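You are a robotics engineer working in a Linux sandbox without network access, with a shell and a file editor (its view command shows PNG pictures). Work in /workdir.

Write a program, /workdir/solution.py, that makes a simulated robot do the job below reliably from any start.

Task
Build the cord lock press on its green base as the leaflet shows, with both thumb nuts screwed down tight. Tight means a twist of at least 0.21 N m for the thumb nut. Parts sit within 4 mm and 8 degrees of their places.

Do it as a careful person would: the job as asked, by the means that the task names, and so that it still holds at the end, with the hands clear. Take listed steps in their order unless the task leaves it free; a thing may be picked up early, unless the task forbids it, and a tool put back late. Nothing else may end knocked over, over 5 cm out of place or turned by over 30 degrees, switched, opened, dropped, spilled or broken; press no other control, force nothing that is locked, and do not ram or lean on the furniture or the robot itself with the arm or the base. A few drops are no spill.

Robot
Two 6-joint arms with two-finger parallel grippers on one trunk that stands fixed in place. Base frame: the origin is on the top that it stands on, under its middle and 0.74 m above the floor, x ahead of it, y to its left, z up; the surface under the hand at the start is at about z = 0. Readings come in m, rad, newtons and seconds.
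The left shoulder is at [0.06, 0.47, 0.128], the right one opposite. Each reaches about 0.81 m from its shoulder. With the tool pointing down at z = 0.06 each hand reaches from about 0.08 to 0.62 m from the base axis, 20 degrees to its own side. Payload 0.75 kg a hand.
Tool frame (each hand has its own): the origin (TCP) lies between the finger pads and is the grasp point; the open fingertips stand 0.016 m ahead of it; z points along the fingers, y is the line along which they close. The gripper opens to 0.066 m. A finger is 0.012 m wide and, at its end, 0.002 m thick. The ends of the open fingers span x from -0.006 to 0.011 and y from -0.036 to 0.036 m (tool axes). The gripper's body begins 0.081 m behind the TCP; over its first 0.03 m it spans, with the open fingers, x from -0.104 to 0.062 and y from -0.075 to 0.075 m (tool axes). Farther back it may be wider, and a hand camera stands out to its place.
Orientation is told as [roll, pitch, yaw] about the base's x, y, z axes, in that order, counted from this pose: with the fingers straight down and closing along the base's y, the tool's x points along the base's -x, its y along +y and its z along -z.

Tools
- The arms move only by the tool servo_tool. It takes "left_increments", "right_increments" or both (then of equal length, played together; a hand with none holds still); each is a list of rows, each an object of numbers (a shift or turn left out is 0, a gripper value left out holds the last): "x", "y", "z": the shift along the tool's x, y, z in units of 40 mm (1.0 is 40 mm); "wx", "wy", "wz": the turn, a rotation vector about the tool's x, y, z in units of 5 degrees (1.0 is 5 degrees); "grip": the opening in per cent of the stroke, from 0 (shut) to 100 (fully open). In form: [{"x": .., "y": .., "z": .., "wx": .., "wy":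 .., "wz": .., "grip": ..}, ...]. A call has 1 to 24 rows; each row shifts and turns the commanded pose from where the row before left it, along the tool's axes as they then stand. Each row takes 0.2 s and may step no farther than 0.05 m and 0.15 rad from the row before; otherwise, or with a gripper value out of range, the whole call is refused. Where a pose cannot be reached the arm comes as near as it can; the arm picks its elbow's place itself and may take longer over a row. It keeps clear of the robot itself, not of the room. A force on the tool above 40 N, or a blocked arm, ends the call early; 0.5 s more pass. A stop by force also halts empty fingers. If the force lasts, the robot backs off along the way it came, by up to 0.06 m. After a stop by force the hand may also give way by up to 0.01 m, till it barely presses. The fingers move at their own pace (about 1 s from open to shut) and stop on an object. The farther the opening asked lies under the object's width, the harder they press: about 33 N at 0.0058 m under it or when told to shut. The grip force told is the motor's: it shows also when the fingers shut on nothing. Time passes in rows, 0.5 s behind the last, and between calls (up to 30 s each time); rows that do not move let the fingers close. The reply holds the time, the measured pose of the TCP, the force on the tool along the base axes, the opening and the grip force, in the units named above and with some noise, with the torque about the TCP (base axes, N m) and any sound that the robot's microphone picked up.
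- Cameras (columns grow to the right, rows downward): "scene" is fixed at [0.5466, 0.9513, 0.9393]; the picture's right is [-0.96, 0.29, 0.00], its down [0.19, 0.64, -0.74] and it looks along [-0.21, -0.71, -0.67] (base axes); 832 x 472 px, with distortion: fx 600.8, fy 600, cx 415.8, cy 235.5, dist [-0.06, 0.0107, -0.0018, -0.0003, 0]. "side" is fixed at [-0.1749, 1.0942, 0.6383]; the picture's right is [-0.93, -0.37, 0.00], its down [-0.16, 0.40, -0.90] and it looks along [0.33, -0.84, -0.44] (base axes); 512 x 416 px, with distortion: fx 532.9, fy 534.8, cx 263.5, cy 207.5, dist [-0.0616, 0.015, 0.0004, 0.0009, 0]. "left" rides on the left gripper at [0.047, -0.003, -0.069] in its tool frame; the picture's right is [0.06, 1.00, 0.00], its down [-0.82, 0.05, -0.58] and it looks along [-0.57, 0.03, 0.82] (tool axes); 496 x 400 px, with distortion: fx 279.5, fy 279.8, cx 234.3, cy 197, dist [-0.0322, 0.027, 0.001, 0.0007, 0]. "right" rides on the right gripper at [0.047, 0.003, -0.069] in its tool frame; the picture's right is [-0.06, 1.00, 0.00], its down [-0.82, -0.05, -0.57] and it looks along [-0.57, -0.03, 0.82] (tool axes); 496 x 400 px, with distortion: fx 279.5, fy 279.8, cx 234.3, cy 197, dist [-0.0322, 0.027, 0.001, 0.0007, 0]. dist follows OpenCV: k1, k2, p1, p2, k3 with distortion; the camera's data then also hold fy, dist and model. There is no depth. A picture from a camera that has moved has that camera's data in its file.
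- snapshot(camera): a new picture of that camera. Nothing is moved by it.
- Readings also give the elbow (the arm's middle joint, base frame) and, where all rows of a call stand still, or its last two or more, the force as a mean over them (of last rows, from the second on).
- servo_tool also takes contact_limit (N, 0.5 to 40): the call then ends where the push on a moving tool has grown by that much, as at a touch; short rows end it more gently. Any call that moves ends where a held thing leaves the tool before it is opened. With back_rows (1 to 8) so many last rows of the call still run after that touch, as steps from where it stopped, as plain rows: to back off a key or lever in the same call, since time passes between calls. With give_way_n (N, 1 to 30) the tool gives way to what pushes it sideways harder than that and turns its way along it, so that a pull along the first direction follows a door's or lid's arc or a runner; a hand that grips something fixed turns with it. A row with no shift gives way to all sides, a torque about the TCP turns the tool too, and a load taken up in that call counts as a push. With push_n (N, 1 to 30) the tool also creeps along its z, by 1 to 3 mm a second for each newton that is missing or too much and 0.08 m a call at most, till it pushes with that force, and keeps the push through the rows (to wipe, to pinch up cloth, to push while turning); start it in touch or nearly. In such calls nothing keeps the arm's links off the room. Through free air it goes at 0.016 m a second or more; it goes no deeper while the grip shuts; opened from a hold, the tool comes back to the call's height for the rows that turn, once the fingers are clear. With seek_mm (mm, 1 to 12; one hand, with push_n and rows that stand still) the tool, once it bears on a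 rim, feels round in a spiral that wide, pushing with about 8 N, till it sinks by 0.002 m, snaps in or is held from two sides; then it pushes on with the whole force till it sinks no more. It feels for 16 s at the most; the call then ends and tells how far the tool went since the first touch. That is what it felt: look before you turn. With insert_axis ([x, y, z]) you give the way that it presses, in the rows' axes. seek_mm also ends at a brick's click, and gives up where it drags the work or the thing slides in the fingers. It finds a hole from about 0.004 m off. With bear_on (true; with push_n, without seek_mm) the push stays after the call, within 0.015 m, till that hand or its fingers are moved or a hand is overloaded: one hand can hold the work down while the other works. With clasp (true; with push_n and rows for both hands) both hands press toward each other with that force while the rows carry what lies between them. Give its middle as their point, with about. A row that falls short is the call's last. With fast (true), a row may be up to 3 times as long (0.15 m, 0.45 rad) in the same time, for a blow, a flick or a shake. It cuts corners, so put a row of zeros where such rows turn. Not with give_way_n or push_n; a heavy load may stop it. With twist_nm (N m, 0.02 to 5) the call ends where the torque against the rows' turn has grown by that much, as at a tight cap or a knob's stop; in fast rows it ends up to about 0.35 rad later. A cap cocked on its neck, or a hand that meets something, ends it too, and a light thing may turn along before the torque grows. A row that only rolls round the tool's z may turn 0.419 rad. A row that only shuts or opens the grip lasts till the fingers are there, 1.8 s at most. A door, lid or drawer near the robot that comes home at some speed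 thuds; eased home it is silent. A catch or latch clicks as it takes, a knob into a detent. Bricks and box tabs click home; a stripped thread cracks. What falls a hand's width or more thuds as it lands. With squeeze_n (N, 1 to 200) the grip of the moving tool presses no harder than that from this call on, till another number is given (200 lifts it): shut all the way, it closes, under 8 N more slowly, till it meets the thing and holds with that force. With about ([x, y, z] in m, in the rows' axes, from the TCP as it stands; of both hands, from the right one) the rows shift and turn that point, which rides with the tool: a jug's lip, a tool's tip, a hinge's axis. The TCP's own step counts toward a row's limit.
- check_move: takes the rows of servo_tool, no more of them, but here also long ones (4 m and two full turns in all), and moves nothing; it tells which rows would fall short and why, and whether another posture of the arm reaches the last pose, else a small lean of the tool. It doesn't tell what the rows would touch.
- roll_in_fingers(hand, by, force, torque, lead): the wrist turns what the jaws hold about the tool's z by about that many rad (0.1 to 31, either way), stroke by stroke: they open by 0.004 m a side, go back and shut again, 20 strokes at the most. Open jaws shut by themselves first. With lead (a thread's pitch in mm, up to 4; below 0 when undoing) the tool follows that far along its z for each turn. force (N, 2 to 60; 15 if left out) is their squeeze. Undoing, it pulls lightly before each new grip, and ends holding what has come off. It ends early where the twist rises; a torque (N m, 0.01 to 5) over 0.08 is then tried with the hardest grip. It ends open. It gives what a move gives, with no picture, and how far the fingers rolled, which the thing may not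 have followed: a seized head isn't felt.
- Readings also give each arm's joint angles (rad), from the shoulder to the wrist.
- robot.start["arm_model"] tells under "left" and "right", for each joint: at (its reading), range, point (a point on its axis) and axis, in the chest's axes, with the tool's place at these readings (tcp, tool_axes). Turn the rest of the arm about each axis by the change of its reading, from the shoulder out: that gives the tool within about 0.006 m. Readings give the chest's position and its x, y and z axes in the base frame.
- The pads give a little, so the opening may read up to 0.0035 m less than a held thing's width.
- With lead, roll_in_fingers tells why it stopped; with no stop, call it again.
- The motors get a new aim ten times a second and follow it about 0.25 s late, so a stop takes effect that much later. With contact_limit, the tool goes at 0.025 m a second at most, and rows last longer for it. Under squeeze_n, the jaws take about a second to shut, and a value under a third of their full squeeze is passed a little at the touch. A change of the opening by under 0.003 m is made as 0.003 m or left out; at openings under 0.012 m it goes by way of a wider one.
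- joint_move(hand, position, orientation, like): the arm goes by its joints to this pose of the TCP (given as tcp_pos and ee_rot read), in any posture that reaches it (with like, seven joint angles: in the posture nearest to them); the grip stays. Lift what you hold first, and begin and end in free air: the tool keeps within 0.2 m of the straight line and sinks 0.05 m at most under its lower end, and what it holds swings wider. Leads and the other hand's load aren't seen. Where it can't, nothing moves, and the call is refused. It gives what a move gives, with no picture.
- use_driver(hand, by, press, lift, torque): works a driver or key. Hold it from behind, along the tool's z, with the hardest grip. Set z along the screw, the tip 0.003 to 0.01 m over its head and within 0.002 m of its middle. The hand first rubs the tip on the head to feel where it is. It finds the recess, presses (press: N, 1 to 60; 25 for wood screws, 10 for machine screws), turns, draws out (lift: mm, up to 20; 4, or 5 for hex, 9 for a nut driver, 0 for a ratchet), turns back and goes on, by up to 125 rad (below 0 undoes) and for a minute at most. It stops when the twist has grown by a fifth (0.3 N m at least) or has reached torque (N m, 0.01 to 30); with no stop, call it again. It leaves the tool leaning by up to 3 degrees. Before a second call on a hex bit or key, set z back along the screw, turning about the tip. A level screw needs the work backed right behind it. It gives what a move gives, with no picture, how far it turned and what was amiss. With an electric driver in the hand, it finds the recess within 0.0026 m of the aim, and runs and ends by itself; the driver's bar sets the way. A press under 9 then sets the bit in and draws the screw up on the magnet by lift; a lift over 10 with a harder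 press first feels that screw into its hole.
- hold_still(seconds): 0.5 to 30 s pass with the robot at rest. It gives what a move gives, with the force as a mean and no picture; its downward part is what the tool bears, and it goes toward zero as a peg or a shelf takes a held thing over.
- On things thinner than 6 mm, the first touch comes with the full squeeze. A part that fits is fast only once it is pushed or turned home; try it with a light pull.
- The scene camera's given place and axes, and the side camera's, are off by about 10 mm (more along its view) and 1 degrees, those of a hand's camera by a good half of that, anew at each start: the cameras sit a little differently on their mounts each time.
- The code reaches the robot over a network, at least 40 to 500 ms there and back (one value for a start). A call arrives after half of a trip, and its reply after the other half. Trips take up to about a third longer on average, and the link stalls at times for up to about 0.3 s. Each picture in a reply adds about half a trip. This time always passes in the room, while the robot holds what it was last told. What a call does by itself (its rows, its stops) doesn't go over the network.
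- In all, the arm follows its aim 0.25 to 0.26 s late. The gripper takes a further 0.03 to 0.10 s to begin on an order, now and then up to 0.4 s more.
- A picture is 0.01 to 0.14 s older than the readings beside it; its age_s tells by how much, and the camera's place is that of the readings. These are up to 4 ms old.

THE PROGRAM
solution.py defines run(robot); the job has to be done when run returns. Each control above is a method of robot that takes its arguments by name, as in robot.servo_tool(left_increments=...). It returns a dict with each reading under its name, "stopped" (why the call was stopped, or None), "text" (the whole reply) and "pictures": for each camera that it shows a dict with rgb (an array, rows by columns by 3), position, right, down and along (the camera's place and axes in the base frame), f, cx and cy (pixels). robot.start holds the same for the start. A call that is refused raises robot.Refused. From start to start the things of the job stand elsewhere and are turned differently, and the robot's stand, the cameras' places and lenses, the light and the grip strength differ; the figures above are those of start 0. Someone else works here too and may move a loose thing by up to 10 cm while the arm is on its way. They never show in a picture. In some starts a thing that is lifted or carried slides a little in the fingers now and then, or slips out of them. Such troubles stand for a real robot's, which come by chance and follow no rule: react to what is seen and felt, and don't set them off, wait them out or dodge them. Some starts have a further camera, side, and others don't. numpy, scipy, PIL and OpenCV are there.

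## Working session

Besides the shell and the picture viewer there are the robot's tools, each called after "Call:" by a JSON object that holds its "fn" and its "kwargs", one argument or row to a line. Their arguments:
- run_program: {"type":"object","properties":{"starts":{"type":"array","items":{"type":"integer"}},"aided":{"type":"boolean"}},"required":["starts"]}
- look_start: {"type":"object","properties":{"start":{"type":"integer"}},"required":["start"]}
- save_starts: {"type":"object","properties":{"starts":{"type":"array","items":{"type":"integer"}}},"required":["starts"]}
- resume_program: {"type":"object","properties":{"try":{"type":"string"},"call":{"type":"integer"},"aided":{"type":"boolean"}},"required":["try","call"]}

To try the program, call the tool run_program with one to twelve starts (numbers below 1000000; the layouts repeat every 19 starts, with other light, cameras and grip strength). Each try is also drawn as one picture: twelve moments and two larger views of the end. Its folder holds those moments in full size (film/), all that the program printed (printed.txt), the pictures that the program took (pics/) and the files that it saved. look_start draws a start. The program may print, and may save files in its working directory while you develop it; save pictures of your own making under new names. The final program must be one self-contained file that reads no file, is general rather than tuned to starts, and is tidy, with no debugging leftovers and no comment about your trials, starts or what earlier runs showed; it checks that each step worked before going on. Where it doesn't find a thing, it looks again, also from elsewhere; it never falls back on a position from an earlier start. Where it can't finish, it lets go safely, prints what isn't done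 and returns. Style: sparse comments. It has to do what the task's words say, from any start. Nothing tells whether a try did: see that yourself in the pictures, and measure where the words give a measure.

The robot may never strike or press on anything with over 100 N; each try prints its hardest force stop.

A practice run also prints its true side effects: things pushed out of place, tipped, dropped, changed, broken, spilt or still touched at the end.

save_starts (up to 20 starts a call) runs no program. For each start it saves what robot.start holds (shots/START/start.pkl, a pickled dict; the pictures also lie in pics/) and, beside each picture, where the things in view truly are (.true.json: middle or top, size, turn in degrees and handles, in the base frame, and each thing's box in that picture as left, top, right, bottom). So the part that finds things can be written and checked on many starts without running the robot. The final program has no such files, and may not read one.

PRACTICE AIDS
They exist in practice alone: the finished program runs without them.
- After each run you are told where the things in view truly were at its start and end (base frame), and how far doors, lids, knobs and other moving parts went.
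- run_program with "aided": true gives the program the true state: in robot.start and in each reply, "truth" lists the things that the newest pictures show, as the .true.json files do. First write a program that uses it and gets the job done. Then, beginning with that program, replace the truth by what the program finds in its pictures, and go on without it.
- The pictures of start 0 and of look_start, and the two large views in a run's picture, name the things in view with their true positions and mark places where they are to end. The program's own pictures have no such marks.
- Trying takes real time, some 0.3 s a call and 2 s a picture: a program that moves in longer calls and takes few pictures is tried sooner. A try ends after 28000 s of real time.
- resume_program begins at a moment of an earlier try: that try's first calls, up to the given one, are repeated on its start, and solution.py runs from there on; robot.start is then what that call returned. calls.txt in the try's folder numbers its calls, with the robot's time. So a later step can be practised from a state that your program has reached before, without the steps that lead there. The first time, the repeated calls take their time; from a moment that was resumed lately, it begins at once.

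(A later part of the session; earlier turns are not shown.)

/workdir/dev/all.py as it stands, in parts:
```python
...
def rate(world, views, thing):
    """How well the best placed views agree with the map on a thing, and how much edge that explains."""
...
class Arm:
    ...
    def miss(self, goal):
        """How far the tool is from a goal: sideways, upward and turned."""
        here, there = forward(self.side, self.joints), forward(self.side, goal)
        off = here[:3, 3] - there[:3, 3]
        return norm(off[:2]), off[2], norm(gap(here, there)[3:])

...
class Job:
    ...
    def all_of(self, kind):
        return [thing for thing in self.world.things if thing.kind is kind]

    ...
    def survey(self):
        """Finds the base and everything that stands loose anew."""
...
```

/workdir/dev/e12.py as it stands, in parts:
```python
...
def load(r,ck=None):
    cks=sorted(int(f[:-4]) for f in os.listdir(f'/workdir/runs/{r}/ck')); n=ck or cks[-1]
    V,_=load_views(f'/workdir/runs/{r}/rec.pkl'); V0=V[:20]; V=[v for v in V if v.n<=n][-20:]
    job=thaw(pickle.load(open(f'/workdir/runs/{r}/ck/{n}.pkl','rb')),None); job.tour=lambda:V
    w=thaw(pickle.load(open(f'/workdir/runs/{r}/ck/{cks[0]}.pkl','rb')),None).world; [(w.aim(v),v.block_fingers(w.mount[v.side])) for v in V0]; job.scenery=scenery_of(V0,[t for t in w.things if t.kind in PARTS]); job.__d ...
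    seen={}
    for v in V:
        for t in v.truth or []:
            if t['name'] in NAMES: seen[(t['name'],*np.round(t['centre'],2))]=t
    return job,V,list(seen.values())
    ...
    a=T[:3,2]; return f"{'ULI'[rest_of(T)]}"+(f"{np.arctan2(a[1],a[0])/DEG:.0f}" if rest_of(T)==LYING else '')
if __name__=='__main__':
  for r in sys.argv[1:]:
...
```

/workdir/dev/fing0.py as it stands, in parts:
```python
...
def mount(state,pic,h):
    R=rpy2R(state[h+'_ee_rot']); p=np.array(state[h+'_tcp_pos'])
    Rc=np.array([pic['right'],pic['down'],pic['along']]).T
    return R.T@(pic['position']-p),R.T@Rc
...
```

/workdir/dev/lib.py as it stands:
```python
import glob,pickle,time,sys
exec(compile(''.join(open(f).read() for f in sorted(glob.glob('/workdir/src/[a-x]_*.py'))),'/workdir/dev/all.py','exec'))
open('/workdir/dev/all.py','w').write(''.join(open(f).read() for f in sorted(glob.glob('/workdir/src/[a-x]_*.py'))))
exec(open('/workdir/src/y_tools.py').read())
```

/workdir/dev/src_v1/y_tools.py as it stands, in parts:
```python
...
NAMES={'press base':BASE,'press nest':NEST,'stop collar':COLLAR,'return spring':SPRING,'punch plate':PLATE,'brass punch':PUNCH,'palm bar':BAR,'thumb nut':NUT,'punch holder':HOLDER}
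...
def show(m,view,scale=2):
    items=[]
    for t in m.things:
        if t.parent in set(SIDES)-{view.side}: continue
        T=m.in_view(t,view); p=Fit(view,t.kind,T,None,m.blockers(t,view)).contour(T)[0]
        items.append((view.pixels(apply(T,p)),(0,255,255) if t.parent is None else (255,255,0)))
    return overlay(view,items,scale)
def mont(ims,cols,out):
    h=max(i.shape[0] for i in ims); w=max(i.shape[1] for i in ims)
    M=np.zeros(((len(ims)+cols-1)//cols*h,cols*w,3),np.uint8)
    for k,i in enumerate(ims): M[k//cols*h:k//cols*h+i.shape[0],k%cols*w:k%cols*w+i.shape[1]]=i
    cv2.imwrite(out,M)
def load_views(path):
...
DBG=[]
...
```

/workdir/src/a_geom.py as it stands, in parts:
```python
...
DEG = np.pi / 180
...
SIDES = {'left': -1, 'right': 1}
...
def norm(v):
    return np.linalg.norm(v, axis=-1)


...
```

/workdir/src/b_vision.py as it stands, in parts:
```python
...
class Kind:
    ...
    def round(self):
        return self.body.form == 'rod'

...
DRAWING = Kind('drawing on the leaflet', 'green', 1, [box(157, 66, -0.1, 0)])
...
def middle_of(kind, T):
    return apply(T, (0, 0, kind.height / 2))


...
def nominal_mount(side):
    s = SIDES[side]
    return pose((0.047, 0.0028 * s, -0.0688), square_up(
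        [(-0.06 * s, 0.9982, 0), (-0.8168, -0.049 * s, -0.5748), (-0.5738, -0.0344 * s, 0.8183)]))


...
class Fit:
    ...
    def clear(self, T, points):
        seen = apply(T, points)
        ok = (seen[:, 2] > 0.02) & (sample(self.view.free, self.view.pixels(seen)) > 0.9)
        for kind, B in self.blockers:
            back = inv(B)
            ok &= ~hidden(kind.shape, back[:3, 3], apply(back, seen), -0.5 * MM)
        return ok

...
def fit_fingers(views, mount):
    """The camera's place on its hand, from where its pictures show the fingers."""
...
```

```bash
cd /workdir; for d in runs/020_*; do echo "== $(basename $d)"; grep -h 'TROUBLE\|survey.*\(FALSE\|UNFOUND\)\|END\|Error\|spot\|FOUND\|kept' $d/log.txt | cut -c1-170; grep CHECKPOINT $d/log.txt | tail -n 1; done
```

```text
== 020_start19
[161] FOUND drawing on the leaflet 0.97 [477.46 -17.51  55.34] rest 1 [-0.87  0.03  0.5 ] None
[170] FOUND punch 0.95 [ 395.3  -125.26    7.38] rest 1 [-0.13 -0.98  0.16] ([0.396, -0.124, 0.008], -9.0, 81)
[181] FOUND collar 0.96 [ 99.88 195.57   9.99] rest 0 [-0.  0.  1.] ([0.1, 0.195, 0.01], 113.0, 0)
[189] FOUND nest 0.93 [190.3   47.3   12.83] rest 1 [ 0.93 -0.36 -0.  ] ([0.191, 0.047, 0.013], 70.0, 92)
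[198] FOUND spring 0.75 [315.11 218.67  10.69] rest 1 [0.29 0.96 0.  ] ([0.314, 0.218, 0.01], -17.0, 90)
[279] spot 1.4621 [0.19 0.03] 0
[640] TROUBLE the punch did not stay in its place
[678] TROUBLE the right arm stopped in row 9 (right hand): the arm was blocked (upper arm on something outside); the commanded pose is now the measured one
[869] spot 1.3519 [ 0.19 -0.02] 0
[1027] TROUBLE the nut is not between the fingers
[1227] END 14 [True, True] troubles 3 t=1991 real=3196 cpu=296
[1072] CHECKPOINT t=1765 real=2728 mem=340
== 020_start20
[169] FOUND nut 0.72 [ 371.09 -195.33    7.01] rest 2 [-0. -0. -1.] ([0.371, -0.197, 0.007], -39.0, 180)
[180] FOUND collar 0.92 [ 50.33 109.    11.88] rest 1 [0.98 0.22 0.  ] ([0.054, 0.109, 0.011], -78.0, 90)
[189] FOUND nest 0.91 [ 47.78 166.11  12.94] rest 1 [-0.39 -0.92  0.  ] ([0.052, 0.166, 0.013], 156.0, 90)
[197] FOUND spring 0.69 [385.98 147.49  10.69] rest 1 [ 0.97 -0.26 -0.  ] ([0.391, 0.144, 0.01], 74.0, 90)
[197] FOUND drawing on the leaflet 0.44 [ 577.84 -130.08   52.84] rest 1 [-0.89  0.08  0.44] None
[197] FOUND drawing on the leaflet 0.38 [ 579.66 -171.5    47.72] rest 1 [-0.89  0.09  0.45] None
[197] FOUND drawing on the leaflet 0.3 [584.98 -95.8   46.26] rest 1 [-0.89  0.09  0.45] None
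[197] FOUND drawing on the leaflet 0.24 [ 476.31 -130.81   45.15] rest 1 [-0.89  0.09  0.45] None
[280] spot 1.3957 [0.15 0.18] 1
[305] spot 1.4584 [0.14 0.15] 0
[359] TROUBLE the collar is not where it was
[406] kept collar 0.0
[406] kept spring 0.8
[416] FOUND collar 0.97 [382.09  91.29   9.87] rest 0 [-0.  0.  1.] ([0.385, 0.088, 0.01], -173.0, 0)
[416] FOUND drawing on the leaflet 0.43 [590.46 -98.76  48.33] rest 1 [-0.89  0.08  0.45] None
[416] FOUND drawing on the leaflet 0.38 [ 583.21 -179.16   47.86] rest 1 [-0.89  0.09  0.45] None
[416] FOUND drawing on the leaflet 0.37 [ 579.52 -136.87   46.88] rest 1 [-0.89  0.09  0.45] None
[416] FOUND drawing on the leaflet 0.33 [ 480.88 -140.6    43.98] rest 1 [-0.89  0.09  0.46] None
[864] spot 1.4483 [ 0.39 -0.23] 1
[895] spot 1.2534 [ 0.21 -0.05] 0
[1106] TROUBLE the nut is not between the fingers
[1151] FOUND drawing on the leaflet 0.49 [ 586.95 -131.54   47.7 ] rest 1 [-0.89  0.09  0.45] None
[1151] FOUND drawing on the leaflet 0.4 [ 581.1  -177.32   47.55] rest 1 [-0.89  0.09  0.45] None
[1151] FOUND drawing on the leaflet 0.36 [ 589.3  -100.24   46.96] rest 1 [-0.89  0.09  0.45] None
[1151] FOUND drawing on the leaflet 0.34 [ 489.  -133.5   46. ] rest 1 [-0.89 -0.    0.45] None
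[1253] END 14 [True, True] troubles 2 t=1922 real=3028 cpu=307
[1151] CHECKPOINT t=1786 real=2842 mem=334
== 020_start22
[157] kept nest 0.79
[157] kept plate 0.76
[157] kept nest 0.23
[157] kept punch 0.76
[157] kept nut 0.78
[166] FOUND collar 0.96 [ 286.75 -181.52    9.9 ] rest 0 [-0.  0.  1.] ([0.292, -0.179, 0.01], -38.0, 0)
[176] FOUND nest 0.89 [211.84 125.75  12.86] rest 0 [-0.  0.  1.] ([0.215, 0.127, 0.013], -21.0, 0)
[185] FOUND nest 0.92 [116.92 136.42  13.01] rest 0 [-0.  0.  1.] ([0.12, 0.137, 0.013], 18.0, 0)
[193] FOUND punch 0.93 [235.46  70.87   7.39] rest 1 [-0.96 -0.25  0.16] ([0.239, 0.073, 0.008], -99.0, 81)
[202] FOUND spring 0.8 [221.88   6.5   10.74] rest 1 [ 0.83  0.56 -0.  ] ([0.225, 0.009, 0.01], -56.0, 90)
[527] TROUBLE the left arm stopped in row 9 (left hand): the force on the tool passed its limit at 40 N (the readings are from after the stop); the commanded pose is now 
[531] spot 1.2407 [0.17 0.03] 0
[586] kept punch 0.79
[1070] END 14 [True, True] troubles 1 t=1688 real=2800 cpu=304
[941] CHECKPOINT t=1468 real=2351 mem=288
== 020_start23
[42] survey 16 clutter 1362 FALSE spring [ 0.41 -0.15  0.02] FALSE bar [0.47 0.07 0.01] FALSE punch [ 0.44 -0.2   0.02] FALSE nut [ 0.32 -0.25  0.01] FALSE nut [ 0.44 -0.
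[156] kept spring 0.52
[156] kept punch 0.58
[156] kept nut 0.75
[156] kept nest 0.7
[156] kept nest 0.74
[156] kept punch 0.46
[156] kept punch 0.46
[156] kept holder 0.66
[156] FOUND holder 0.96 [ 294.28 -172.62   12.  ] rest 0 [-0.  0.  1.] None
[166] FOUND collar 0.95 [355.76 133.57  11.95] rest 1 [0.97 0.26 0.  ] ([0.366, 0.14, 0.011], -74.0, 90)
[175] FOUND spring 0.74 [442.83 169.34  10.75] rest 1 [ 0.57  0.82 -0.  ] ([0.453, 0.179, 0.01], 148.0, 90)
[184] FOUND nest 0.89 [ 48.97 243.46  12.99] rest 0 [-0.  0.  1.] ([0.057, 0.242, 0.013], 141.0, 0)
[194] FOUND collar 0.61 [258.35 484.04  12.02] rest 1 [ 0.95  0.31 -0.  ] ([0.366, 0.14, 0.011], -74.0, 90)
[204] FOUND punch 0.38 [ 358.76 -523.68    7.38] rest 1 [ 0.76 -0.63  0.16] ([0.222, -0.296, 0.019], -95.0, 0)
[204] FOUND nest 0.61 [ 715.87 -117.13   12.9 ] rest 1 [-0.14  0.99 -0.  ] ([0.383, -0.096, 0.013], 90.0, 0)
[204] FOUND nest 0.6 [ 714.53 -106.24   12.91] rest 1 [ 1.   -0.03 -0.  ] ([0.389, -0.043, 0.013], 42.0, 0)
[204] FOUND nest 0.6 [636.23 470.04  12.91] rest 1 [ 0.25 -0.97 -0.  ] ([0.389, -0.043, 0.013], 42.0, 0)
[212] FOUND nest 0.56 [368.02 -98.08  13.12] rest 2 [-0. -0. -1.] ([0.383, -0.096, 0.013], 90.0, 0)
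[222] FOUND nest 0.4 [270.48 -99.49  12.9 ] rest 1 [ 0.94 -0.34  0.  ] ([0.383, -0.096, 0.013], 90.0, 0)
[232] FOUND nut 0.82 [ 379.9  -525.64   13.62] rest 1 [ 0.93 -0.38 -0.  ] ([0.384, -0.531, 0.013], -110.0, 90)
[241] FOUND punch 0.35 [ 275.71 -102.26    7.38] rest 1 [0.17 0.97 0.16] ([0.289, -0.102, 0.019], -29.0, 0)
[241] FOUND nest 0.56 [623.   -99.33  12.89] rest 1 [0.83 0.56 0.  ] ([0.383, -0.096, 0.013], 90.0, 0)
[241] FOUND nest 0.55 [ 617.14 -243.22   12.9 ] rest 1 [ 0.02 -1.   -0.  ] ([0.383, -0.096, 0.013], 90.0, 0)
[246] FOUND nest 0.33 [603.18 438.1   12.9 ] rest 1 [-0.17 -0.98  0.  ] ([0.389, -0.043, 0.013], 42.0, 0)
[246] FOUND nest 0.51 [ 618.16 -135.46   12.91] rest 1 [ 0.93 -0.36  0.  ] ([0.383, -0.096, 0.013], 90.0, 0)
[246] FOUND nest 0.49 [708.88 280.01  12.91] rest 1 [ 0.9  -0.43  0.  ] ([0.389, -0.043, 0.013], 42.0, 0)
[246] FOUND nest 0.46 [647.26 529.17  12.9 ] rest 1 [-0.04  1.    0.  ] ([0.389, -0.043, 0.013], 42.0, 0)
[246] FOUND punch 0.44 [ 441.97 -191.78   19.  ] rest 0 [ 0. -0.  1.] ([0.459, -0.189, 0.019], -12.0, 0)
[246] FOUND punch 0.44 [ 210.   -294.4    18.99] rest 0 [ 0. -0.  1.] ([0.222, -0.296, 0.019], -95.0, 0)
[246] FOUND punch 0.43 [ 209.42 -294.93   18.99] rest 0 [ 0. -0.  1.] ([0.222, -0.296, 0.019], -95.0, 0)
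[246] FOUND nest 0.43 [ 211.02 -296.42   12.91] rest 1 [ 0.79 -0.62 -0.  ] ([0.383, -0.096, 0.013], 90.0, 0)
[256] FOUND spring 0.74 [ 416.6  -148.88   22.  ] rest 0 [0. 0. 1.] ([0.429, -0.147, 0.023], -173.0, 0)
[256] FOUND nest 0.36 [711.23 370.69  12.91] rest 1 [ 0.97 -0.23 -0.  ] ([0.389, -0.043, 0.013], 42.0, 0)
[256] FOUND punch 0.36 [ 712.5  -321.      7.38] rest 1 [-0.17  0.97  0.16] ([0.459, -0.189, 0.019], -12.0, 0)
[256] FOUND collar 0.33 [  89.11 -375.26   12.  ] rest 1 [ 0.02  1.   -0.  ] ([0.294, -0.023, 0.01], -167.0, 0)
[256] FOUND collar 0.32 [  70.5 -378.    12. ] rest 1 [-0.5   0.87  0.  ] ([0.294, -0.023, 0.01], -167.0, 0)
[256] FOUND collar 0.32 [ 69. 381.  12.] rest 1 [-0.5   0.87  0.  ] ([0.366, 0.14, 0.011], -74.0, 90)
[256] FOUND punch 0.31 [ 573.   -210.      7.38] rest 1 [0.76 0.63 0.16] ([0.459, -0.189, 0.019], -12.0, 0)
[256] FOUND collar 0.3 [ 48.  382.5  12. ] rest 1 [1. 0. 0.] ([0.366, 0.14, 0.011], -74.0, 90)
[256] FOUND punch 0.28 [705.   130.5    7.38] rest 1 [-0.76 -0.63  0.16] ([0.459, -0.189, 0.019], -12.0, 0)
[256] FOUND collar 0.27 [  16.33 -374.12   12.  ] rest 1 [ 0.01  1.   -0.  ] ([0.294, -0.023, 0.01], -167.0, 0)
[256] FOUND punch 0.26 [712.5  147.     7.38] rest 1 [-0.49 -0.86  0.16] ([0.459, -0.189, 0.019], -12.0, 0)
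[256] FOUND punch 0.23 [712.5  190.5    7.38] rest 1 [-0.49 -0.86  0.16] ([0.459, -0.189, 0.019], -12.0, 0)
[256] FOUND collar 0.23 [   1.5 -384.    12. ] rest 1 [0.17 0.98 0.  ] ([0.294, -0.023, 0.01], -167.0, 0)
[256] FOUND collar 0.19 [ 93.  379.5  12. ] rest 1 [0.94 0.34 0.  ] ([0.366, 0.14, 0.011], -74.0, 90)
[256] survey 12 clutter 988 FALSE nest [ 0.38 -0.05  0.01] FALSE holder [ 0.29 -0.17  0.01] FALSE spring [0.44 0.17 0.01] FALSE nut [ 0.37 -0.53  0.01] FALSE spring [ 0.4
[324] TROUBLE no nest was found
[371] kept nut 0.78
[371] kept plate 0.79
[371] kept nut 0.42
[371] kept spring 0.79
[380] FOUND punch 0.49 [ 444.57 -189.03   19.05] rest 0 [0. 0. 1.] ([0.459, -0.189, 0.019], -12.0, 0)
[389] FOUND nest 0.62 [372.05 -93.39  13.05] rest 2 [-0.  0. -1.] ([0.383, -0.096, 0.013], 90.0, 0)
[399] FOUND collar 0.55 [258.49 478.63  11.99] rest 1 [1.   0.06 0.  ] ([0.366, 0.14, 0.011], -74.0, 90)
[408] FOUND collar 0.5 [244.59 557.28  12.01] rest 1 [0.94 0.35 0.  ] ([0.366, 0.14, 0.011], -74.0, 90)
[418] FOUND collar 0.53 [257.07 486.08  12.02] rest 1 [-0.05  1.    0.  ] ([0.366, 0.14, 0.011], -74.0, 90)
[418] FOUND punch 0.44 [ 282.   -102.      7.38] rest 1 [ 0.76 -0.63  0.16] ([0.289, -0.102, 0.019], -29.0, 0)
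[418] FOUND nut 0.43 [ 280.74 -105.21   13.6 ] rest 1 [-0.81  0.58 -0.  ] ([0.456, -0.082, 0.007], 115.0, 0)
[418] FOUND collar 0.41 [ 92.68 377.21  12.  ] rest 1 [0.04 1.   0.  ] ([0.366, 0.14, 0.011], -74.0, 90)
[418] FOUND nut 0.39 [ 378.02 -526.82   13.6 ] rest 1 [-0.94  0.33  0.  ] ([0.384, -0.531, 0.013], -110.0, 90)
[418] FOUND punch 0.39 [ 358.51 -520.54   18.99] rest 0 [-0.  0.  1.] ([0.222, -0.296, 0.019], -95.0, 0)
[418] FOUND punch 0.39 [ 210.72 -298.14   18.99] rest 0 [-0. -0.  1.] ([0.222, -0.296, 0.019], -95.0, 0)
[418] FOUND collar 0.38 [148.5 507.   12. ] rest 1 [-0.94  0.34  0.  ] ([0.366, 0.14, 0.011], -74.0, 90)
[418] FOUND punch 0.36 [ 372.92 -520.09   18.99] rest 0 [-0.  0.  1.] ([0.222, -0.296, 0.019], -95.0, 0)
[418] FOUND nut 0.36 [ 449.8 -194.    13.6] rest 1 [-0.14 -0.99  0.  ] ([0.456, -0.082, 0.007], 115.0, 0)
[418] FOUND punch 0.35 [ 712.5  -321.      7.38] rest 1 [-0.17 -0.97  0.16] ([0.459, -0.189, 0.019], -12.0, 0)
[418] FOUND nut 0.34 [ 213.18 -300.88    7.  ] rest 0 [-0. -0.  1.] ([0.384, -0.531, 0.013], -110.0, 90)
[418] FOUND punch 0.28 [ 379.21 -535.7     7.39] rest 1 [-0.1   0.98  0.16] ([0.222, -0.296, 0.019], -95.0, 0)
[418] FOUND collar 0.26 [ 106.5 -400.5   12. ] rest 1 [1. 0. 0.] ([0.294, -0.023, 0.01], -167.0, 0)
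[418] FOUND nut 0.26 [ 568.5 -228.    13.6] rest 1 [ 0.77 -0.64  0.  ] ([0.456, -0.082, 0.007], 115.0, 0)
[418] FOUND punch 0.25 [ 691.5  -315.      7.38] rest 1 [-0.93  0.34  0.16] ([0.459, -0.189, 0.019], -12.0, 0)
[418] FOUND punch 0.25 [ 568.5  -225.      7.38] rest 1 [-0.76 -0.63  0.16] ([0.459, -0.189, 0.019], -12.0, 0)
[418] FOUND collar 0.15 [  67.5 -561.    12. ] rest 1 [1. 0. 0.] ([0.294, -0.023, 0.01], -167.0, 0)
[418] survey 12 clutter 1889 FALSE bar [0.47 0.07 0.01] FALSE nut [ 0.44 -0.09  0.01] FALSE holder [ 0.3  -0.17  0.01] FALSE spring [0.44 0.17 0.01] FALSE spring [ 0.42 -
[431] spot 1.4328 [ 0.36 -0.04] 1
[462] spot 1.4581 [ 0.36 -0.05] 0
[476] TROUBLE the nest does not rest as it was put
[524] kept nut 0.72
[524] kept plate 0.78
[524] kept spring 0.74
[524] kept nest 0.4
[534] FOUND nest 0.34 [256.9  517.99  12.9 ] rest 1 [0.17 0.98 0.  ] ([0.14, -0.04, 0.028], 94.0, 0)
[534] FOUND nest 0.7 [ 636.59 -153.62   12.89] rest 1 [-0.07  1.    0.  ] ([0.379, -0.052, 0.013], -20.0, 179)
[544] FOUND punch 0.83 [ 277.35 -104.42   19.17] rest 0 [-0.  0.  1.] ([0.289, -0.102, 0.019], -29.0, 0)
[553] FOUND punch 0.44 [ 447.76 -189.54   18.98] rest 0 [-0.  0.  1.] ([0.459, -0.189, 0.019], -12.0, 0)
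[561] FOUND punch 0.38 [ 379.57 -532.86    7.4 ] rest 1 [0.32 0.93 0.16] ([0.222, -0.296, 0.019], -95.0, 0)
[570] FOUND nut 0.77 [ 379.85 -524.3    13.58] rest 1 [ 0.93 -0.36 -0.  ] ([0.384, -0.531, 0.013], -110.0, 90)
[579] FOUND punch 0.46 [ 447.64 -189.61   18.98] rest 0 [-0. -0.  1.] ([0.459, -0.189, 0.019], -12.0, 0)
[579] FOUND punch 0.49 [ 373.31 -541.84    7.38] rest 1 [-0.54  0.83  0.16] ([0.222, -0.296, 0.019], -95.0, 0)
[579] FOUND punch 0.47 [ 212.49 -298.61   18.99] rest 0 [-0. -0.  1.] ([0.222, -0.296, 0.019], -95.0, 0)
[579] FOUND punch 0.47 [ 361.24 -518.77    7.39] rest 1 [ 0.39 -0.91  0.16] ([0.222, -0.296, 0.019], -95.0, 0)
[579] FOUND collar 0.43 [148.5 504.   12. ] rest 1 [1. 0. 0.] ([0.366, 0.14, 0.011], -74.0, 90)
[579] FOUND collar 0.38 [ 96.  376.5  12. ] rest 1 [1. 0. 0.] ([0.366, 0.14, 0.011], -74.0, 90)
[579] FOUND punch 0.36 [427.5  -88.5    7.38] rest 1 [-0.49  0.86  0.16] ([0.459, -0.189, 0.019], -12.0, 0)
[579] FOUND punch 0.31 [ 693.   -318.      7.38] rest 1 [-0.17  0.97  0.16] ([0.459, -0.189, 0.019], -12.0, 0)
[579] FOUND collar 0.24 [ 108.  -400.5   12. ] rest 1 [0.77 0.64 0.  ] ([0.294, -0.023, 0.01], -167.0, 0)
[579] TROUBLE no hand can bring a nest to its place
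[627] kept nut 0.8
[627] kept spring 0.62
[627] kept nest 0.48
[627] kept punch 0.2
[627] kept nut 0.14
[636] FOUND nest 0.54 [368.66 -55.01  12.95] rest 1 [-0.09  1.    0.  ] ([0.379, -0.052, 0.013], -20.0, 179)
[645] FOUND punch 0.87 [ 279.03 -104.25   19.19] rest 0 [0. 0. 1.] ([0.289, -0.102, 0.019], -29.0, 0)
[645] FOUND nest 0.7 [710.37 -98.64  12.94] rest 1 [-0.14  0.99 -0.  ] ([0.379, -0.052, 0.013], -20.0, 179)
[654] FOUND punch 0.9 [ 214.61 -300.04   19.  ] rest 0 [-0. -0.  1.] ([0.222, -0.296, 0.019], -95.0, 0)
[664] FOUND collar 0.59 [257.1  489.13  11.99] rest 1 [ 0.95  0.3  -0.  ] ([0.366, 0.14, 0.011], -74.0, 90)
[673] FOUND collar 0.58 [246.01 554.7   12.03] rest 1 [0.97 0.24 0.  ] ([0.366, 0.14, 0.011], -74.0, 90)
[682] FOUND collar 0.62 [257.15 485.27  11.99] rest 1 [-0.93  0.37  0.  ] ([0.366, 0.14, 0.011], -74.0, 90)
[691] FOUND collar 0.56 [257.8  483.54  12.04] rest 1 [-0.06  1.    0.  ] ([0.366, 0.14, 0.011], -74.0, 90)
[691] FOUND collar 0.44 [559.5  93.   12. ] rest 1 [-0.5   0.87  0.  ] ([0.366, 0.14, 0.011], -74.0, 90)
[691] FOUND punch 0.39 [ 451.5  -190.5     7.38] rest 1 [-0.17 -0.97  0.16] ([0.459, -0.189, 0.019], -12.0, 0)
[691] FOUND nut 0.37 [ 450.23 -192.63   13.6 ] rest 1 [-0.16 -0.99  0.  ] ([0.456, -0.082, 0.007], 115.0, 0)
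[691] FOUND collar 0.35 [606.  427.5  12. ] rest 1 [0.5  0.87 0.  ] ([0.366, 0.14, 0.011], -74.0, 90)
[691] FOUND collar 0.33 [712.5  85.5  12. ] rest 1 [0.77 0.64 0.  ] ([0.366, 0.14, 0.011], -74.0, 90)
[691] FOUND punch 0.31 [ 573.   -213.      7.38] rest 1 [-0.93 -0.34  0.16] ([0.459, -0.189, 0.019], -12.0, 0)
[691] FOUND nut 0.28 [ 574.5 -213.    13.6] rest 1 [-0.5   0.87  0.  ] ([0.456, -0.082, 0.007], 115.0, 0)
[691] FOUND punch 0.28 [712.5  136.5    7.38] rest 1 [-0.49  0.86  0.16] ([0.459, -0.189, 0.019], -12.0, 0)
[691] FOUND punch 0.27 [712.5  189.     7.38] rest 1 [-0.49  0.86  0.16] ([0.459, -0.189, 0.019], -12.0, 0)
[691] FOUND punch 0.24 [712.5  114.     7.38] rest 1 [-0.17 -0.97  0.16] ([0.459, -0.189, 0.019], -12.0, 0)
[691] TROUBLE no hand can bring a nest to its place
< truncated lines 182-199 >
...4, -0.04, 0.028], 94.0, 0)
[848] FOUND nest 0.51 [426.21 489.44  12.85] rest 1 [0.01 1.   0.  ] ([0.379, -0.052, 0.013], -20.0, 179)
[848] FOUND nest 0.5 [-17.11 -37.34  12.9 ] rest 1 [-0.98  0.18  0.  ] ([0.14, -0.04, 0.028], 94.0, 0)
[858] FOUND punch 0.3 [ 366.3  -516.93    7.38] rest 1 [0.17 0.97 0.16] ([0.222, -0.296, 0.019], -95.0, 0)
[858] FOUND nest 0.5 [263.3  477.54  12.89] rest 1 [ 1.    0.05 -0.  ] ([0.14, -0.04, 0.028], 94.0, 0)
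[858] FOUND punch 0.46 [ 213.65 -299.7    18.99] rest 0 [-0. -0.  1.] ([0.222, -0.296, 0.019], -95.0, 0)
[858] FOUND nest 0.4 [-5.53  8.42 12.9 ] rest 1 [-0.53  0.85 -0.  ] ([0.14, -0.04, 0.028], 94.0, 0)
[858] FOUND nest 0.38 [615.  550.5  12.9] rest 1 [ 0.94 -0.34  0.  ] ([0.379, -0.052, 0.013], -20.0, 179)
[858] FOUND nest 0.34 [  99.  -483.    12.9] rest 1 [-0.17 -0.98  0.  ] ([0.138, -0.075, 0.028], 37.0, 0)
[858] FOUND collar 0.3 [ 93.  376.5  12. ] rest 1 [-0.94  0.34  0.  ] ([0.366, 0.14, 0.011], -74.0, 90)
[858] FOUND collar 0.26 [ 72. 381.  12.] rest 1 [0.17 0.98 0.  ] ([0.366, 0.14, 0.011], -74.0, 90)
[858] FOUND collar 0.24 [  91.5 -382.5   12. ] rest 1 [1. 0. 0.] ([0.294, -0.023, 0.01], -167.0, 0)
[858] FOUND collar 0.24 [  97.5 -388.5   12. ] rest 1 [1. 0. 0.] ([0.294, -0.023, 0.01], -167.0, 0)
[858] FOUND punch 0.21 [ 691.5  -348.      7.38] rest 1 [-0.49  0.86  0.16] ([0.459, -0.189, 0.019], -12.0, 0)
[858] FOUND collar 0.2 [ 112.5 -403.5   12. ] rest 1 [1. 0. 0.] ([0.294, -0.023, 0.01], -167.0, 0)
[858] TROUBLE no nest was found
[906] kept plate 0.8
[906] kept spring 0.68
[906] kept spring 0.72
[906] kept nut 0.46
[906] kept punch 0.58
[915] FOUND nest 0.66 [366.24 -52.65  13.  ] rest 2 [ 0.  0. -1.] ([0.379, -0.052, 0.013], -20.0, 179)
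[924] FOUND punch 0.42 [ 443.9  -183.6    19.07] rest 0 [-0. -0.  1.] ([0.459, -0.189, 0.019], -12.0, 0)
[934] FOUND collar 0.56 [258.63 479.99  12.02] rest 1 [1.   0.09 0.  ] ([0.366, 0.14, 0.011], -74.0, 90)
[943] FOUND collar 0.63 [243.24 557.86  11.99] rest 1 [-1.    0.09  0.  ] ([0.366, 0.14, 0.011], -74.0, 90)
[943] FOUND nut 0.46 [ 379.05 -527.85   13.6 ] rest 1 [-0.94  0.35  0.  ] ([0.384, -0.531, 0.013], -110.0, 90)
[943] FOUND punch 0.45 [ 366.12 -516.43   19.01] rest 0 [ 0. -0.  1.] ([0.222, -0.296, 0.019], -95.0, 0)
[943] FOUND punch 0.43 [ 214.28 -298.63   18.99] rest 0 [-0. -0.  1.] ([0.222, -0.296, 0.019], -95.0, 0)
[943] FOUND nut 0.4 [ 283.49 -106.77   13.6 ] rest 1 [ 0.51 -0.86  0.  ] ([0.456, -0.082, 0.007], 115.0, 0)
[943] FOUND punch 0.39 [ 282.   -102.      7.38] rest 1 [-0.17 -0.97  0.16] ([0.289, -0.102, 0.019], -29.0, 0)
[943] FOUND punch 0.38 [ 370.64 -526.1    19.  ] rest 0 [-0.  0.  1.] ([0.222, -0.296, 0.019], -95.0, 0)
[943] FOUND nut 0.37 [ 452.72 -198.46    7.  ] rest 0 [ 0. -0.  1.] ([0.456, -0.082, 0.007], 115.0, 0)
[943] FOUND nut 0.33 [ 216.55 -298.91   13.6 ] rest 1 [-1.    0.07 -0.  ] ([0.384, -0.531, 0.013], -110.0, 90)
[943] FOUND punch 0.31 [ 377.65 -534.2     7.39] rest 1 [0.13 0.98 0.16] ([0.222, -0.296, 0.019], -95.0, 0)
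[943] FOUND punch 0.29 [ 693.   -316.5     7.38] rest 1 [-0.17  0.97  0.16] ([0.459, -0.189, 0.019], -12.0, 0)
[943] FOUND nut 0.26 [574.5 -88.5  13.6] rest 1 [-0.77 -0.64  0.  ] ([0.456, -0.082, 0.007], 115.0, 0)
[962] spot 1.4686 [ 0.36 -0.04] 1
[988] spot 1.3287 [ 0.41 -0.02] 0
[1133] TROUBLE the fingers did not close on the collar
[1180] kept nut 0.75
[1180] kept spring 0.66
[1180] kept spring 0.59
[1180] kept collar 0.55
[1189] FOUND punch 0.89 [ 278.75 -104.29   19.02] rest 0 [ 0. -0.  1.] ([0.289, -0.102, 0.019], -29.0, 0)
[1199] FOUND collar 0.62 [258.47 480.32  12.03] rest 1 [ 1.    0.08 -0.  ] ([0.144, 0.032, 0.032], -18.0, 0)
[1209] FOUND punch 0.41 [ 452.78 -184.01   19.15] rest 0 [0. 0. 1.] ([0.459, -0.189, 0.019], -12.0, 0)
[1219] FOUND nut 0.74 [ 381.57 -525.4    13.57] rest 1 [ 0.94 -0.35 -0.  ] ([0.384, -0.531, 0.013], -110.0, 90)
[1228] FOUND punch 0.89 [ 212.81 -299.98   18.97] rest 0 [ 0. -0.  1.] ([0.222, -0.296, 0.019], -95.0, 0)
[1237] FOUND spring 0.49 [ 417.51 -149.77   22.  ] rest 0 [0. 0. 1.] ([0.429, -0.147, 0.023], -173.0, 0)
[1237] FOUND collar 0.35 [ 48. 381.  12.] rest 1 [-0.5   0.87  0.  ] ([0.144, 0.032, 0.032], -18.0, 0)
[1237] FOUND punch 0.33 [ 574.5  -211.5     7.38] rest 1 [-0.49 -0.86  0.16] ([0.459, -0.189, 0.019], -12.0, 0)
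[1237] FOUND collar 0.31 [ 69.  379.5  12. ] rest 1 [-0.5   0.87  0.  ] ([0.144, 0.032, 0.032], -18.0, 0)
[1237] FOUND collar 0.31 [  91.58 -378.13   12.  ] rest 1 [ 0.01  1.   -0.  ] ([0.294, -0.023, 0.01], -167.0, 0)
[1237] FOUND collar 0.3 [  73.5 -381.    12. ] rest 1 [-0.17  0.98  0.  ] ([0.144, 0.032, 0.032], -18.0, 0)
[1237] FOUND spring 0.29 [429. 156.  22.] rest 0 [0. 0. 1.] ([0.453, 0.179, 0.01], 148.0, 90)
[1237] FOUND collar 0.29 [ 96.47 377.03  12.  ] rest 1 [-0.02  1.   -0.  ] ([0.144, 0.032, 0.032], -18.0, 0)
[1237] FOUND punch 0.28 [712.5  138.     7.38] rest 1 [-0.93 -0.34  0.16] ([0.459, -0.189, 0.019], -12.0, 0)
[1237] FOUND punch 0.27 [711.   208.5    7.38] rest 1 [ 0.17 -0.97  0.16] ([0.459, -0.189, 0.019], -12.0, 0)
[1237] FOUND collar 0.26 [   6. -387.   12.] rest 1 [0.17 0.98 0.  ] ([0.144, 0.032, 0.032], -18.0, 0)
[1237] FOUND collar 0.25 [  16.74 -377.26   12.  ] rest 1 [-0.  1. -0.] ([0.144, 0.032, 0.032], -18.0, 0)
[1237] FOUND punch 0.24 [712.5  190.5    7.38] rest 1 [-0.49 -0.86  0.16] ([0.459, -0.189, 0.019], -12.0, 0)
[1237] FOUND collar 0.23 [ 25.5 381.   12. ] rest 1 [0.94 0.34 0.  ] ([0.144, 0.032, 0.032], -18.0, 0)
[1237] FOUND punch 0.13 [573. -78.  19.] rest 0 [0. 0. 1.] ([0.459, -0.189, 0.019], -12.0, 0)
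[1237] survey 14 clutter 978 FALSE nut [ 0.37 -0.52  0.01] FALSE punch [ 0.21 -0.29  0.02] UNFOUND brass punch [0.222, -0.296, 0.019] yaw -95.0 tilt 0 UNFOUND brass punch
[1237] TROUBLE no collar was found
[1285] kept nut 0.75
[1285] kept spring 0.7
[1285] kept punch 0.57
[1285] kept nut 0.43
[1285] kept punch 0.38
[1294] FOUND spring 0.67 [ 419.12 -148.01   22.05] rest 0 [0. 0. 1.] ([0.429, -0.147, 0.023], -173.0, 0)
[1303] FOUND punch 0.51 [ 450.23 -188.78   18.98] rest 0 [-0. -0.  1.] ([0.459, -0.189, 0.019], -12.0, 0)
[1303] FOUND nut 0.47 [ 280.22 -102.1    13.6 ] rest 1 [ 0.94 -0.35  0.  ] ([0.456, -0.082, 0.007], 115.0, 0)
[1303] FOUND punch 0.44 [ 279.94 -104.13   18.98] rest 0 [-0. -0.  1.] ([0.289, -0.102, 0.019], -29.0, 0)
[1303] FOUND nut 0.44 [ 380.36 -527.77   13.6 ] rest 1 [-0.94  0.34  0.  ] ([0.384, -0.531, 0.013], -110.0, 90)
[1303] FOUND punch 0.44 [ 379.54 -545.85    7.39] rest 1 [-0.21  0.96  0.16] ([0.222, -0.296, 0.019], -95.0, 0)
[1303] FOUND punch 0.43 [ 215.2  -298.16   18.99] rest 0 [-0. -0.  1.] ([0.222, -0.296, 0.019], -95.0, 0)
[1303] FOUND punch 0.43 [ 372.18 -526.76   19.  ] rest 0 [-0. -0.  1.] ([0.222, -0.296, 0.019], -95.0, 0)
[1303] FOUND collar 0.4 [ 92.96 376.95  12.  ] rest 1 [0.01 1.   0.  ] ([0.144, 0.032, 0.032], -18.0, 0)
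[1303] FOUND punch 0.39 [ 368.62 -517.38   19.01] rest 0 [-0. -0.  1.] ([0.222, -0.296, 0.019], -95.0, 0)
[1303] FOUND collar 0.39 [ 147.  -499.5   12. ] rest 1 [1. 0. 0.] ([0.294, -0.023, 0.01], -167.0, 0)
[1303] FOUND nut 0.38 [ 453.07 -198.46    7.  ] rest 0 [ 0. -0.  1.] ([0.456, -0.082, 0.007], 115.0, 0)
[1303] FOUND nut 0.36 [ 215.94 -298.62   13.6 ] rest 1 [ 1.   -0.06  0.  ] ([0.384, -0.531, 0.013], -110.0, 90)
[1303] FOUND punch 0.35 [ 379.45 -534.25    7.39] rest 1 [0.11 0.98 0.16] ([0.222, -0.296, 0.019], -95.0, 0)
[1303] FOUND collar 0.34 [ 708. -246.   12.] rest 1 [0.17 0.98 0.  ] ([0.294, -0.023, 0.01], -167.0, 0)
[1303] FOUND collar 0.32 [ 148.5 -438.    12. ] rest 1 [1. 0. 0.] ([0.294, -0.023, 0.01], -167.0, 0)
[1303] FOUND punch 0.28 [ 577.5 -219.    19. ] rest 0 [0. 0. 1.] ([0.459, -0.189, 0.019], -12.0, 0)
[1303] FOUND collar 0.27 [ 147. -477.   12.] rest 1 [0.94 0.34 0.  ] ([0.294, -0.023, 0.01], -167.0, 0)
[1303] FOUND punch 0.26 [ 693.   -313.5     7.38] rest 1 [-0.17 -0.97  0.16] ([0.459, -0.189, 0.019], -12.0, 0)
[1303] FOUND collar 0.24 [ 148.5 -454.5   12. ] rest 1 [-0.94  0.34  0.  ] ([0.294, -0.023, 0.01], -167.0, 0)
[1303] FOUND collar 0.23 [ 114. -402.   12.] rest 1 [0.77 0.64 0.  ] ([0.294, -0.023, 0.01], -167.0, 0)
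[1303] FOUND nut 0.22 [ 576.  -219.    13.6] rest 1 [-0.77 -0.64  0.  ] ([0.456, -0.082, 0.007], 115.0, 0)
[1303] FOUND punch 0.22 [561.   -84.     7.38] rest 1 [-0.93  0.34  0.16] ([0.459, -0.189, 0.019], -12.0, 0)
[1303] survey 12 clutter 1495 UNFOUND brass punch [0.222, -0.296, 0.019] yaw -95.0 tilt 0 UNFOUND brass punch [0.289, -0.102, 0.019] yaw -29.0 tilt 0 UNFOUND brass punch 
[1303] TROUBLE no collar was found
[1351] kept spring 0.79
[1360] FOUND punch 0.53 [ 447.74 -188.33   19.03] rest 0 [ 0. -0.  1.] ([0.459, -0.189, 0.019], -12.0, 0)
[1371] FOUND collar 0.59 [242.75 555.56  12.02] rest 1 [ 1.   -0.05 -0.  ] ([0.144, 0.032, 0.032], -18.0, 0)
[1381] FOUND punch 0.89 [ 279.23 -102.95   19.01] rest 0 [-0.  0.  1.] ([0.289, -0.102, 0.019], -29.0, 0)
[1391] FOUND collar 0.5 [257.69 493.62  12.05] rest 1 [-0.07  1.   -0.  ] ([0.144, 0.032, 0.032], -18.0, 0)
[1400] FOUND collar 0.59 [258.36 483.62  11.97] rest 1 [1.   0.06 0.  ] ([0.144, 0.032, 0.032], -18.0, 0)
[1400] FOUND punch 0.48 [ 216.97 -298.27   19.  ] rest 2 [ 0.  0. -1.] ([0.222, -0.296, 0.019], -95.0, 0)
[1400] FOUND nut 0.47 [ 379.4  -527.98   13.6 ] rest 1 [-0.94  0.33  0.  ] ([0.384, -0.531, 0.013], -110.0, 90)
[1400] FOUND punch 0.43 [ 375.47 -541.16    7.4 ] rest 1 [-0.53  0.83  0.16] ([0.222, -0.296, 0.019], -95.0, 0)
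[1400] FOUND punch 0.43 [ 377.01 -541.44    7.39] rest 1 [-0.58  0.8   0.16] ([0.222, -0.296, 0.019], -95.0, 0)
[1400] FOUND punch 0.41 [ 377.41 -540.93    7.4 ] rest 1 [-0.66  0.73  0.16] ([0.222, -0.296, 0.019], -95.0, 0)
[1400] FOUND nut 0.37 [ 209.94 -304.38   13.6 ] rest 1 [-0.99  0.14  0.  ] ([0.384, -0.531, 0.013], -110.0, 90)
[1400] FOUND nut 0.35 [ 454.95 -195.96   13.6 ] rest 1 [-0.84 -0.55  0.  ] ([0.456, -0.082, 0.007], 115.0, 0)
[1400] FOUND punch 0.34 [ 368.6  -525.02   19.01] rest 0 [0. 0. 1.] ([0.222, -0.296, 0.019], -95.0, 0)
[1400] FOUND collar 0.29 [ 93.  376.5  12. ] rest 1 [-0.94  0.34  0.  ] ([0.144, 0.032, 0.032], -18.0, 0)
[1400] FOUND punch 0.27 [699.   187.5    7.38] rest 1 [-0.49 -0.86  0.16] ([0.459, -0.189, 0.019], -12.0, 0)
[1400] FOUND collar 0.25 [-9.  37.5 12. ] rest 1 [0.5  0.87 0.  ] ([0.144, 0.032, 0.032], -18.0, 0)
[1400] FOUND collar 0.25 [ 72. 378.  12.] rest 1 [-0.5   0.87  0.  ] ([0.144, 0.032, 0.032], -18.0, 0)
[1400] FOUND collar 0.19 [ 108. -399.   12.] rest 1 [1. 0. 0.] ([0.294, -0.023, 0.01], -167.0, 0)
[1400] FOUND collar 0.19 [  93. -384.   12.] rest 1 [0.77 0.64 0.  ] ([0.294, -0.023, 0.01], -167.0, 0)
[1400] survey 13 clutter 1961 FALSE nut [ 0.44 -0.09  0.01] FALSE spring [0.44 0.17 0.01] FALSE holder [ 0.3  -0.17  0.01] FALSE spring [ 0.42 -0.15  0.02] UNFOUND brass 
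[1400] TROUBLE no collar was found
[1447] kept spring 0.68
[1447] kept holder 0.79
[1447] kept spring 0.74
[1457] FOUND collar 0.6 [257.62 487.    11.98] rest 1 [ 0.95  0.32 -0.  ] ([0.144, 0.032, 0.032], -18.0, 0)
[1466] FOUND collar 0.64 [257.91 483.92  11.97] rest 1 [1.   0.08 0.  ] ([0.144, 0.032, 0.032], -18.0, 0)
[1476] FOUND punch 0.86 [ 213.66 -299.73   18.96] rest 0 [-0. -0.  1.] ([0.222, -0.296, 0.019], -95.0, 0)
[1476] FOUND punch 0.44 [ 448.16 -186.2    18.99] rest 0 [-0. -0.  1.] ([0.459, -0.189, 0.019], -12.0, 0)
[1476] FOUND punch 0.43 [ 576.42 -208.1     7.39] rest 1 [0.16 0.97 0.16] ([0.459, -0.189, 0.019], -12.0, 0)
[1476] FOUND nut 0.36 [ 451.35 -188.61    7.  ] rest 0 [-0. -0.  1.] ([0.456, -0.082, 0.007], 115.0, 0)
[1476] FOUND punch 0.27 [711.   136.5    7.38] rest 1 [-0.93 -0.34  0.16] ([0.459, -0.189, 0.019], -12.0, 0)
[1476] FOUND nut 0.26 [ 576.  -214.5   13.6] rest 1 [ 0.17 -0.98  0.  ] ([0.456, -0.082, 0.007], 115.0, 0)
[1476] FOUND punch 0.26 [712.5  118.5    7.38] rest 1 [-0.76 -0.63  0.16] ([0.459, -0.189, 0.019], -12.0, 0)
[1476] survey 15 clutter 764 FALSE nut [ 0.44 -0.09  0.01] FALSE spring [0.44 0.17 0.01] FALSE holder [ 0.3  -0.17  0.01] FALSE spring [ 0.42 -0.15  0.02] FALSE collar [0
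[1484] TROUBLE the collar is not between the fingers
    if len(TROUBLES)>MAXT: raise KeyError('too many')
KeyError: 'too many'
[1484] END 4 [False, False] troubles 10 t=3288 real=4848 cpu=1832
[1476] CHECKPOINT t=3265 real=4830 mem=419
== 020_start24
[161] kept nut 0.69
[161] kept punch 0.66
[171] FOUND collar 0.96 [430.28  60.3   10.  ] rest 0 [-0.  0.  1.] ([0.426, 0.065, 0.01], -52.0, 0)
[180] FOUND nest 0.89 [462.47 198.77  13.08] rest 0 [-0.  0.  1.] ([0.459, 0.203, 0.013], 139.0, 0)
[190] FOUND punch 0.81 [ 435.29 -302.68    7.37] rest 1 [ 0.91 -0.39  0.16] ([0.434, -0.299, 0.008], -114.0, 81)
[200] FOUND spring 0.81 [335.84 241.31  10.72] rest 1 [ 1.    0.08 -0.  ] ([0.334, 0.245, 0.01], -85.0, 90)
[205] FOUND nut 0.5 [ 587.49 -180.01   13.62] rest 1 [ 0.67 -0.74 -0.  ] ([0.304, -0.25, 0.007], 9.0, 0)
[214] FOUND punch 0.88 [300.16 -93.31  18.96] rest 0 [-0.  0.  1.] ([0.297, -0.09, 0.019], -167.0, 0)
[223] FOUND nut 0.89 [ 305.18 -253.25    6.99] rest 0 [-0.  0.  1.] ([0.304, -0.25, 0.007], 9.0, 0)
[683] TROUBLE the punch did not stay in its place
[729] kept nut 0.79
[1098] END 14 [True, True] troubles 1 t=1838 real=2811 cpu=310
[939] CHECKPOINT t=1577 real=2251 mem=294
== 020_start25
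[148] FOUND collar 0.94 [456.35 150.82   9.9 ] rest 0 [-0.  0.  1.] ([0.459, 0.149, 0.01], 120.0, 180)
[159] FOUND punch 0.89 [ 345.71 -239.34    7.49] rest 1 [-0.99  0.01  0.16] ([0.346, -0.24, 0.008], -81.0, 81)
[169] FOUND nest 0.56 [260.3  489.56  12.93] rest 1 [-0.45 -0.89 -0.  ] ([0.353, 0.183, 0.013], 84.0, 0)
[177] FOUND nest 0.56 [495.61 475.24  12.9 ] rest 1 [-0.06 -1.    0.  ] ([0.353, 0.183, 0.013], 84.0, 0)
[177] FOUND nest 0.55 [ 613.2  -163.77   12.9 ] rest 1 [-0.08  1.   -0.  ] ([0.353, 0.183, 0.013], 84.0, 0)
[177] FOUND nest 0.55 [622.06 472.38  12.89] rest 1 [ 0.72  0.7  -0.  ] ([0.353, 0.183, 0.013], 84.0, 0)
[177] FOUND nest 0.54 [639.17 490.91  12.89] rest 1 [ 0.59  0.81 -0.  ] ([0.353, 0.183, 0.013], 84.0, 0)
[177] FOUND nest 0.53 [628.56 496.47  13.01] rest 2 [ 0. -0. -1.] ([0.353, 0.183, 0.013], 84.0, 0)
[177] FOUND nest 0.53 [ 633.69 -155.56   12.89] rest 1 [-0.67  0.74 -0.  ] ([0.353, 0.183, 0.013], 84.0, 0)
[181] FOUND nest 0.51 [562.09 204.1   12.9 ] rest 1 [-0.25  0.97 -0.  ] ([0.353, 0.183, 0.013], 84.0, 0)
[181] FOUND nest 0.5 [603.38 448.86  12.91] rest 1 [ 0.14  0.99 -0.  ] ([0.353, 0.183, 0.013], 84.0, 0)
[181] FOUND nest 0.5 [ 592.56 -161.8    12.9 ] rest 1 [ 0.51  0.86 -0.  ] ([0.353, 0.183, 0.013], 84.0, 0)
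[181] survey 16 clutter 948 UNFOUND press nest [0.051, 0.219, 0.013] yaw 97.0 tilt 90
[201] TROUBLE the nest sits badly in the fingers
[206] spot 1.4627 [0.19 0.08] 0
[268] FOUND nest 0.88 [ 48.75 220.35  12.89] rest 1 [0.99 0.11 0.  ] ([0.051, 0.219, 0.013], 97.0, 90)
[368] spot 1.3799 [0.14 0.15] 0
[908] spot 1.3722 [ 0.19 -0.07] 0
[1124] TROUBLE the nut is not between the fingers
[1276] END 14 [True, True] troubles 2 t=2308 real=3330 cpu=331
[1169] CHECKPOINT t=2134 real=3058 mem=333
```

```bash
cd /workdir/runs; head -n 12 020_start23/log.txt | cut -c1-420; for s in 19 20 22 24 25; do grep -h "fingers [0-9]" 020_start$s/log.txt; done; cd ../dev; cat e9.py | head -40
```

```text
[0] route right 1 0.0
[1] route left 1 0.0
[3] route left 1 0.0
[5] route left 1 0.0
[7] route left 1 0.0
[9] route left 1 0.0
[11] route left 1 0.0
[13] route left 1 0.0
[15] route left 1 0.0
[17] route left 1 0.0
[19] route left 1 0.0
[21] fingers 1028 [0.21 0.78]
[21] fingers 984 [0.15 0.52]
[42] fingers 960 [0.08 0.27]
[21] fingers 885 [0.32 0.84]
[42] fingers 959 [0.1  0.41]
[21] fingers 1033 [0.1  0.93]
[42] fingers 975 [0.14 0.78]
[21] fingers 935 [0.14 0.48]
[42] fingers 944 [0.07 0.22]
[21] fingers 884 [0.23 0.62]
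[42] fingers 897 [0.09 0.48]
from lib import *
d=pickle.load(open('../runs/009_start4/rec.pkl','rb')); S={s['n']:s['pic']['rgb'] for s in d['shots']}
def crop(n,x,y,w=60,k=7): return cv2.resize(S[n][max(y-w//2,0):y+w//2,x-w//2:x+w//2,::-1],None,fx=k,fy=k,interpolation=cv2.INTER_CUBIC)
mont([crop(491,287,55,80,5),crop(414,362,40,80,5),crop(441,222,265,80,5),crop(414,285,305,80,5),crop(412,92,40,80,5),crop(412,232,62,80,5),crop(562,278,265,80,5),crop(491,290,355,80,5)],4,'v.png')
```

```bash
cd /workdir/dev; export OMP_NUM_THREADS=1; grep -v route ../runs/020_start23/log.txt | head -n 5 | cut -c1-600; cat > e16.py <<'E'
from lib import *
def first(r):
    V,truth=load_views(f'/workdir/runs/{r}/rec.pkl'); V=V[:20]
    class R: start=pickle.load(open(f'/workdir/runs/{r}/rec.pkl','rb'))['start']
    job=Job(R)
    for i,side in enumerate(SIDES): job.world.mount[side]=fit_fingers(V[10*i:10*i+10],nominal_mount(side))
    job.tour=lambda:V; job.uncalibrated=set(); truth={}
    for v in V:
        for t in v.truth or []:
            if t['name'] in NAMES: truth[(t['name'],*np.round(t['centre'],2))]=t
    return job,V,list(truth.values())
def report(job,V,truth):
    w=job.world; err=[]; miss=[]
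    for t in truth:
        k=NAMES[t['name']]; c=[(middle_of(k,th.local)[:2]-t['centre'][:2],th) for th in job.all_of(k)]
        if c and min(norm(e) for e,_ in c)<.03: err.append(min((e for e,_ in c),key=norm))
        else: miss.append(k.name)
    err=np.array(err)*1e3; rates=[rate(w,V,th)[0] for th in w.things]
    return f"n={len(w.things)} err mean {err.mean(0)} rms {np.sqrt((norm(err-err.mean(0))**2).mean()):.1f} rate {np.mean(rates):.2f} min {min(rates):.2f} clutter {len(job.clutter)} {miss} {'' if job.all_of(DRAWING) else 'NODRAWING'}"
if __name__=='__main__':
    for r in sys.argv[1:]:
        job,V,truth=first(r); t0=time.time(); DBG.clear(); job.survey(); print(r,report(job,V,truth),'%.0fs'%(time.time()-t0),flush=True)
        if len(sys.argv)==2:
            print({s:job.world.offsets[s]/DEG for s in SIDES},[a for a in DBG if a[0]=='base']); mont([show(job.world,v,1) for v in V],4,'v.png')
E
python e16.py 020_start23
```

```text
[21] fingers 1028 [0.21 0.78]
[42] fingers 871 [0.35 0.88]
[42] base [0.0, np.float64(0.89), np.float64(0.59)]
[42] survey 16 clutter 1362 FALSE spring [ 0.41 -0.15  0.02] FALSE bar [0.47 0.07 0.01] FALSE punch [ 0.44 -0.2   0.02] FALSE nut [ 0.32 -0.25  0.01] FALSE nut [ 0.44 -0.09  0.01] FALSE spring [0.46 0.2  0.02] FALSE plate [0.32 0.1  0.01] FALSE nest [ 0.37 -0.1   0.01] FALSE nest [ 0.37 -0.05  0.01] FALSE punch [ 0.2  -0.3   0.02] FALSE punch [ 0.27 -0.11  0.02] FALSE holder [0.49 0.41 0.01] UNFOUND press nest [0.383, -0.096, 0.013] yaw 90.0 tilt 0 UNFOUND brass punch [0.222, -0.296, 0.019] yaw -95.0 tilt 0 UNFOUND brass punch [0.289, -0.102, 0.019] yaw -29.0 tilt 0 UNFOUND press nest [0.389, 
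[42] CHECKPOINT t=62 real=161 mem=216
020_start23 n=16 err mean [-14.31  -4.94] rms 4.5 rate 0.75 min 0.41 clutter 1362 ['collar', 'holder']  34s
{'left': array([ 1.81,  0.19, -0.07, -1.37,  0.57,  3.63]), 'right': array([ 2.24, -0.99,  1.08, -3.85,  0.03,  4.66])} [('base', [0.0, np.float64(0.89), np.float64(0.59)])]
```

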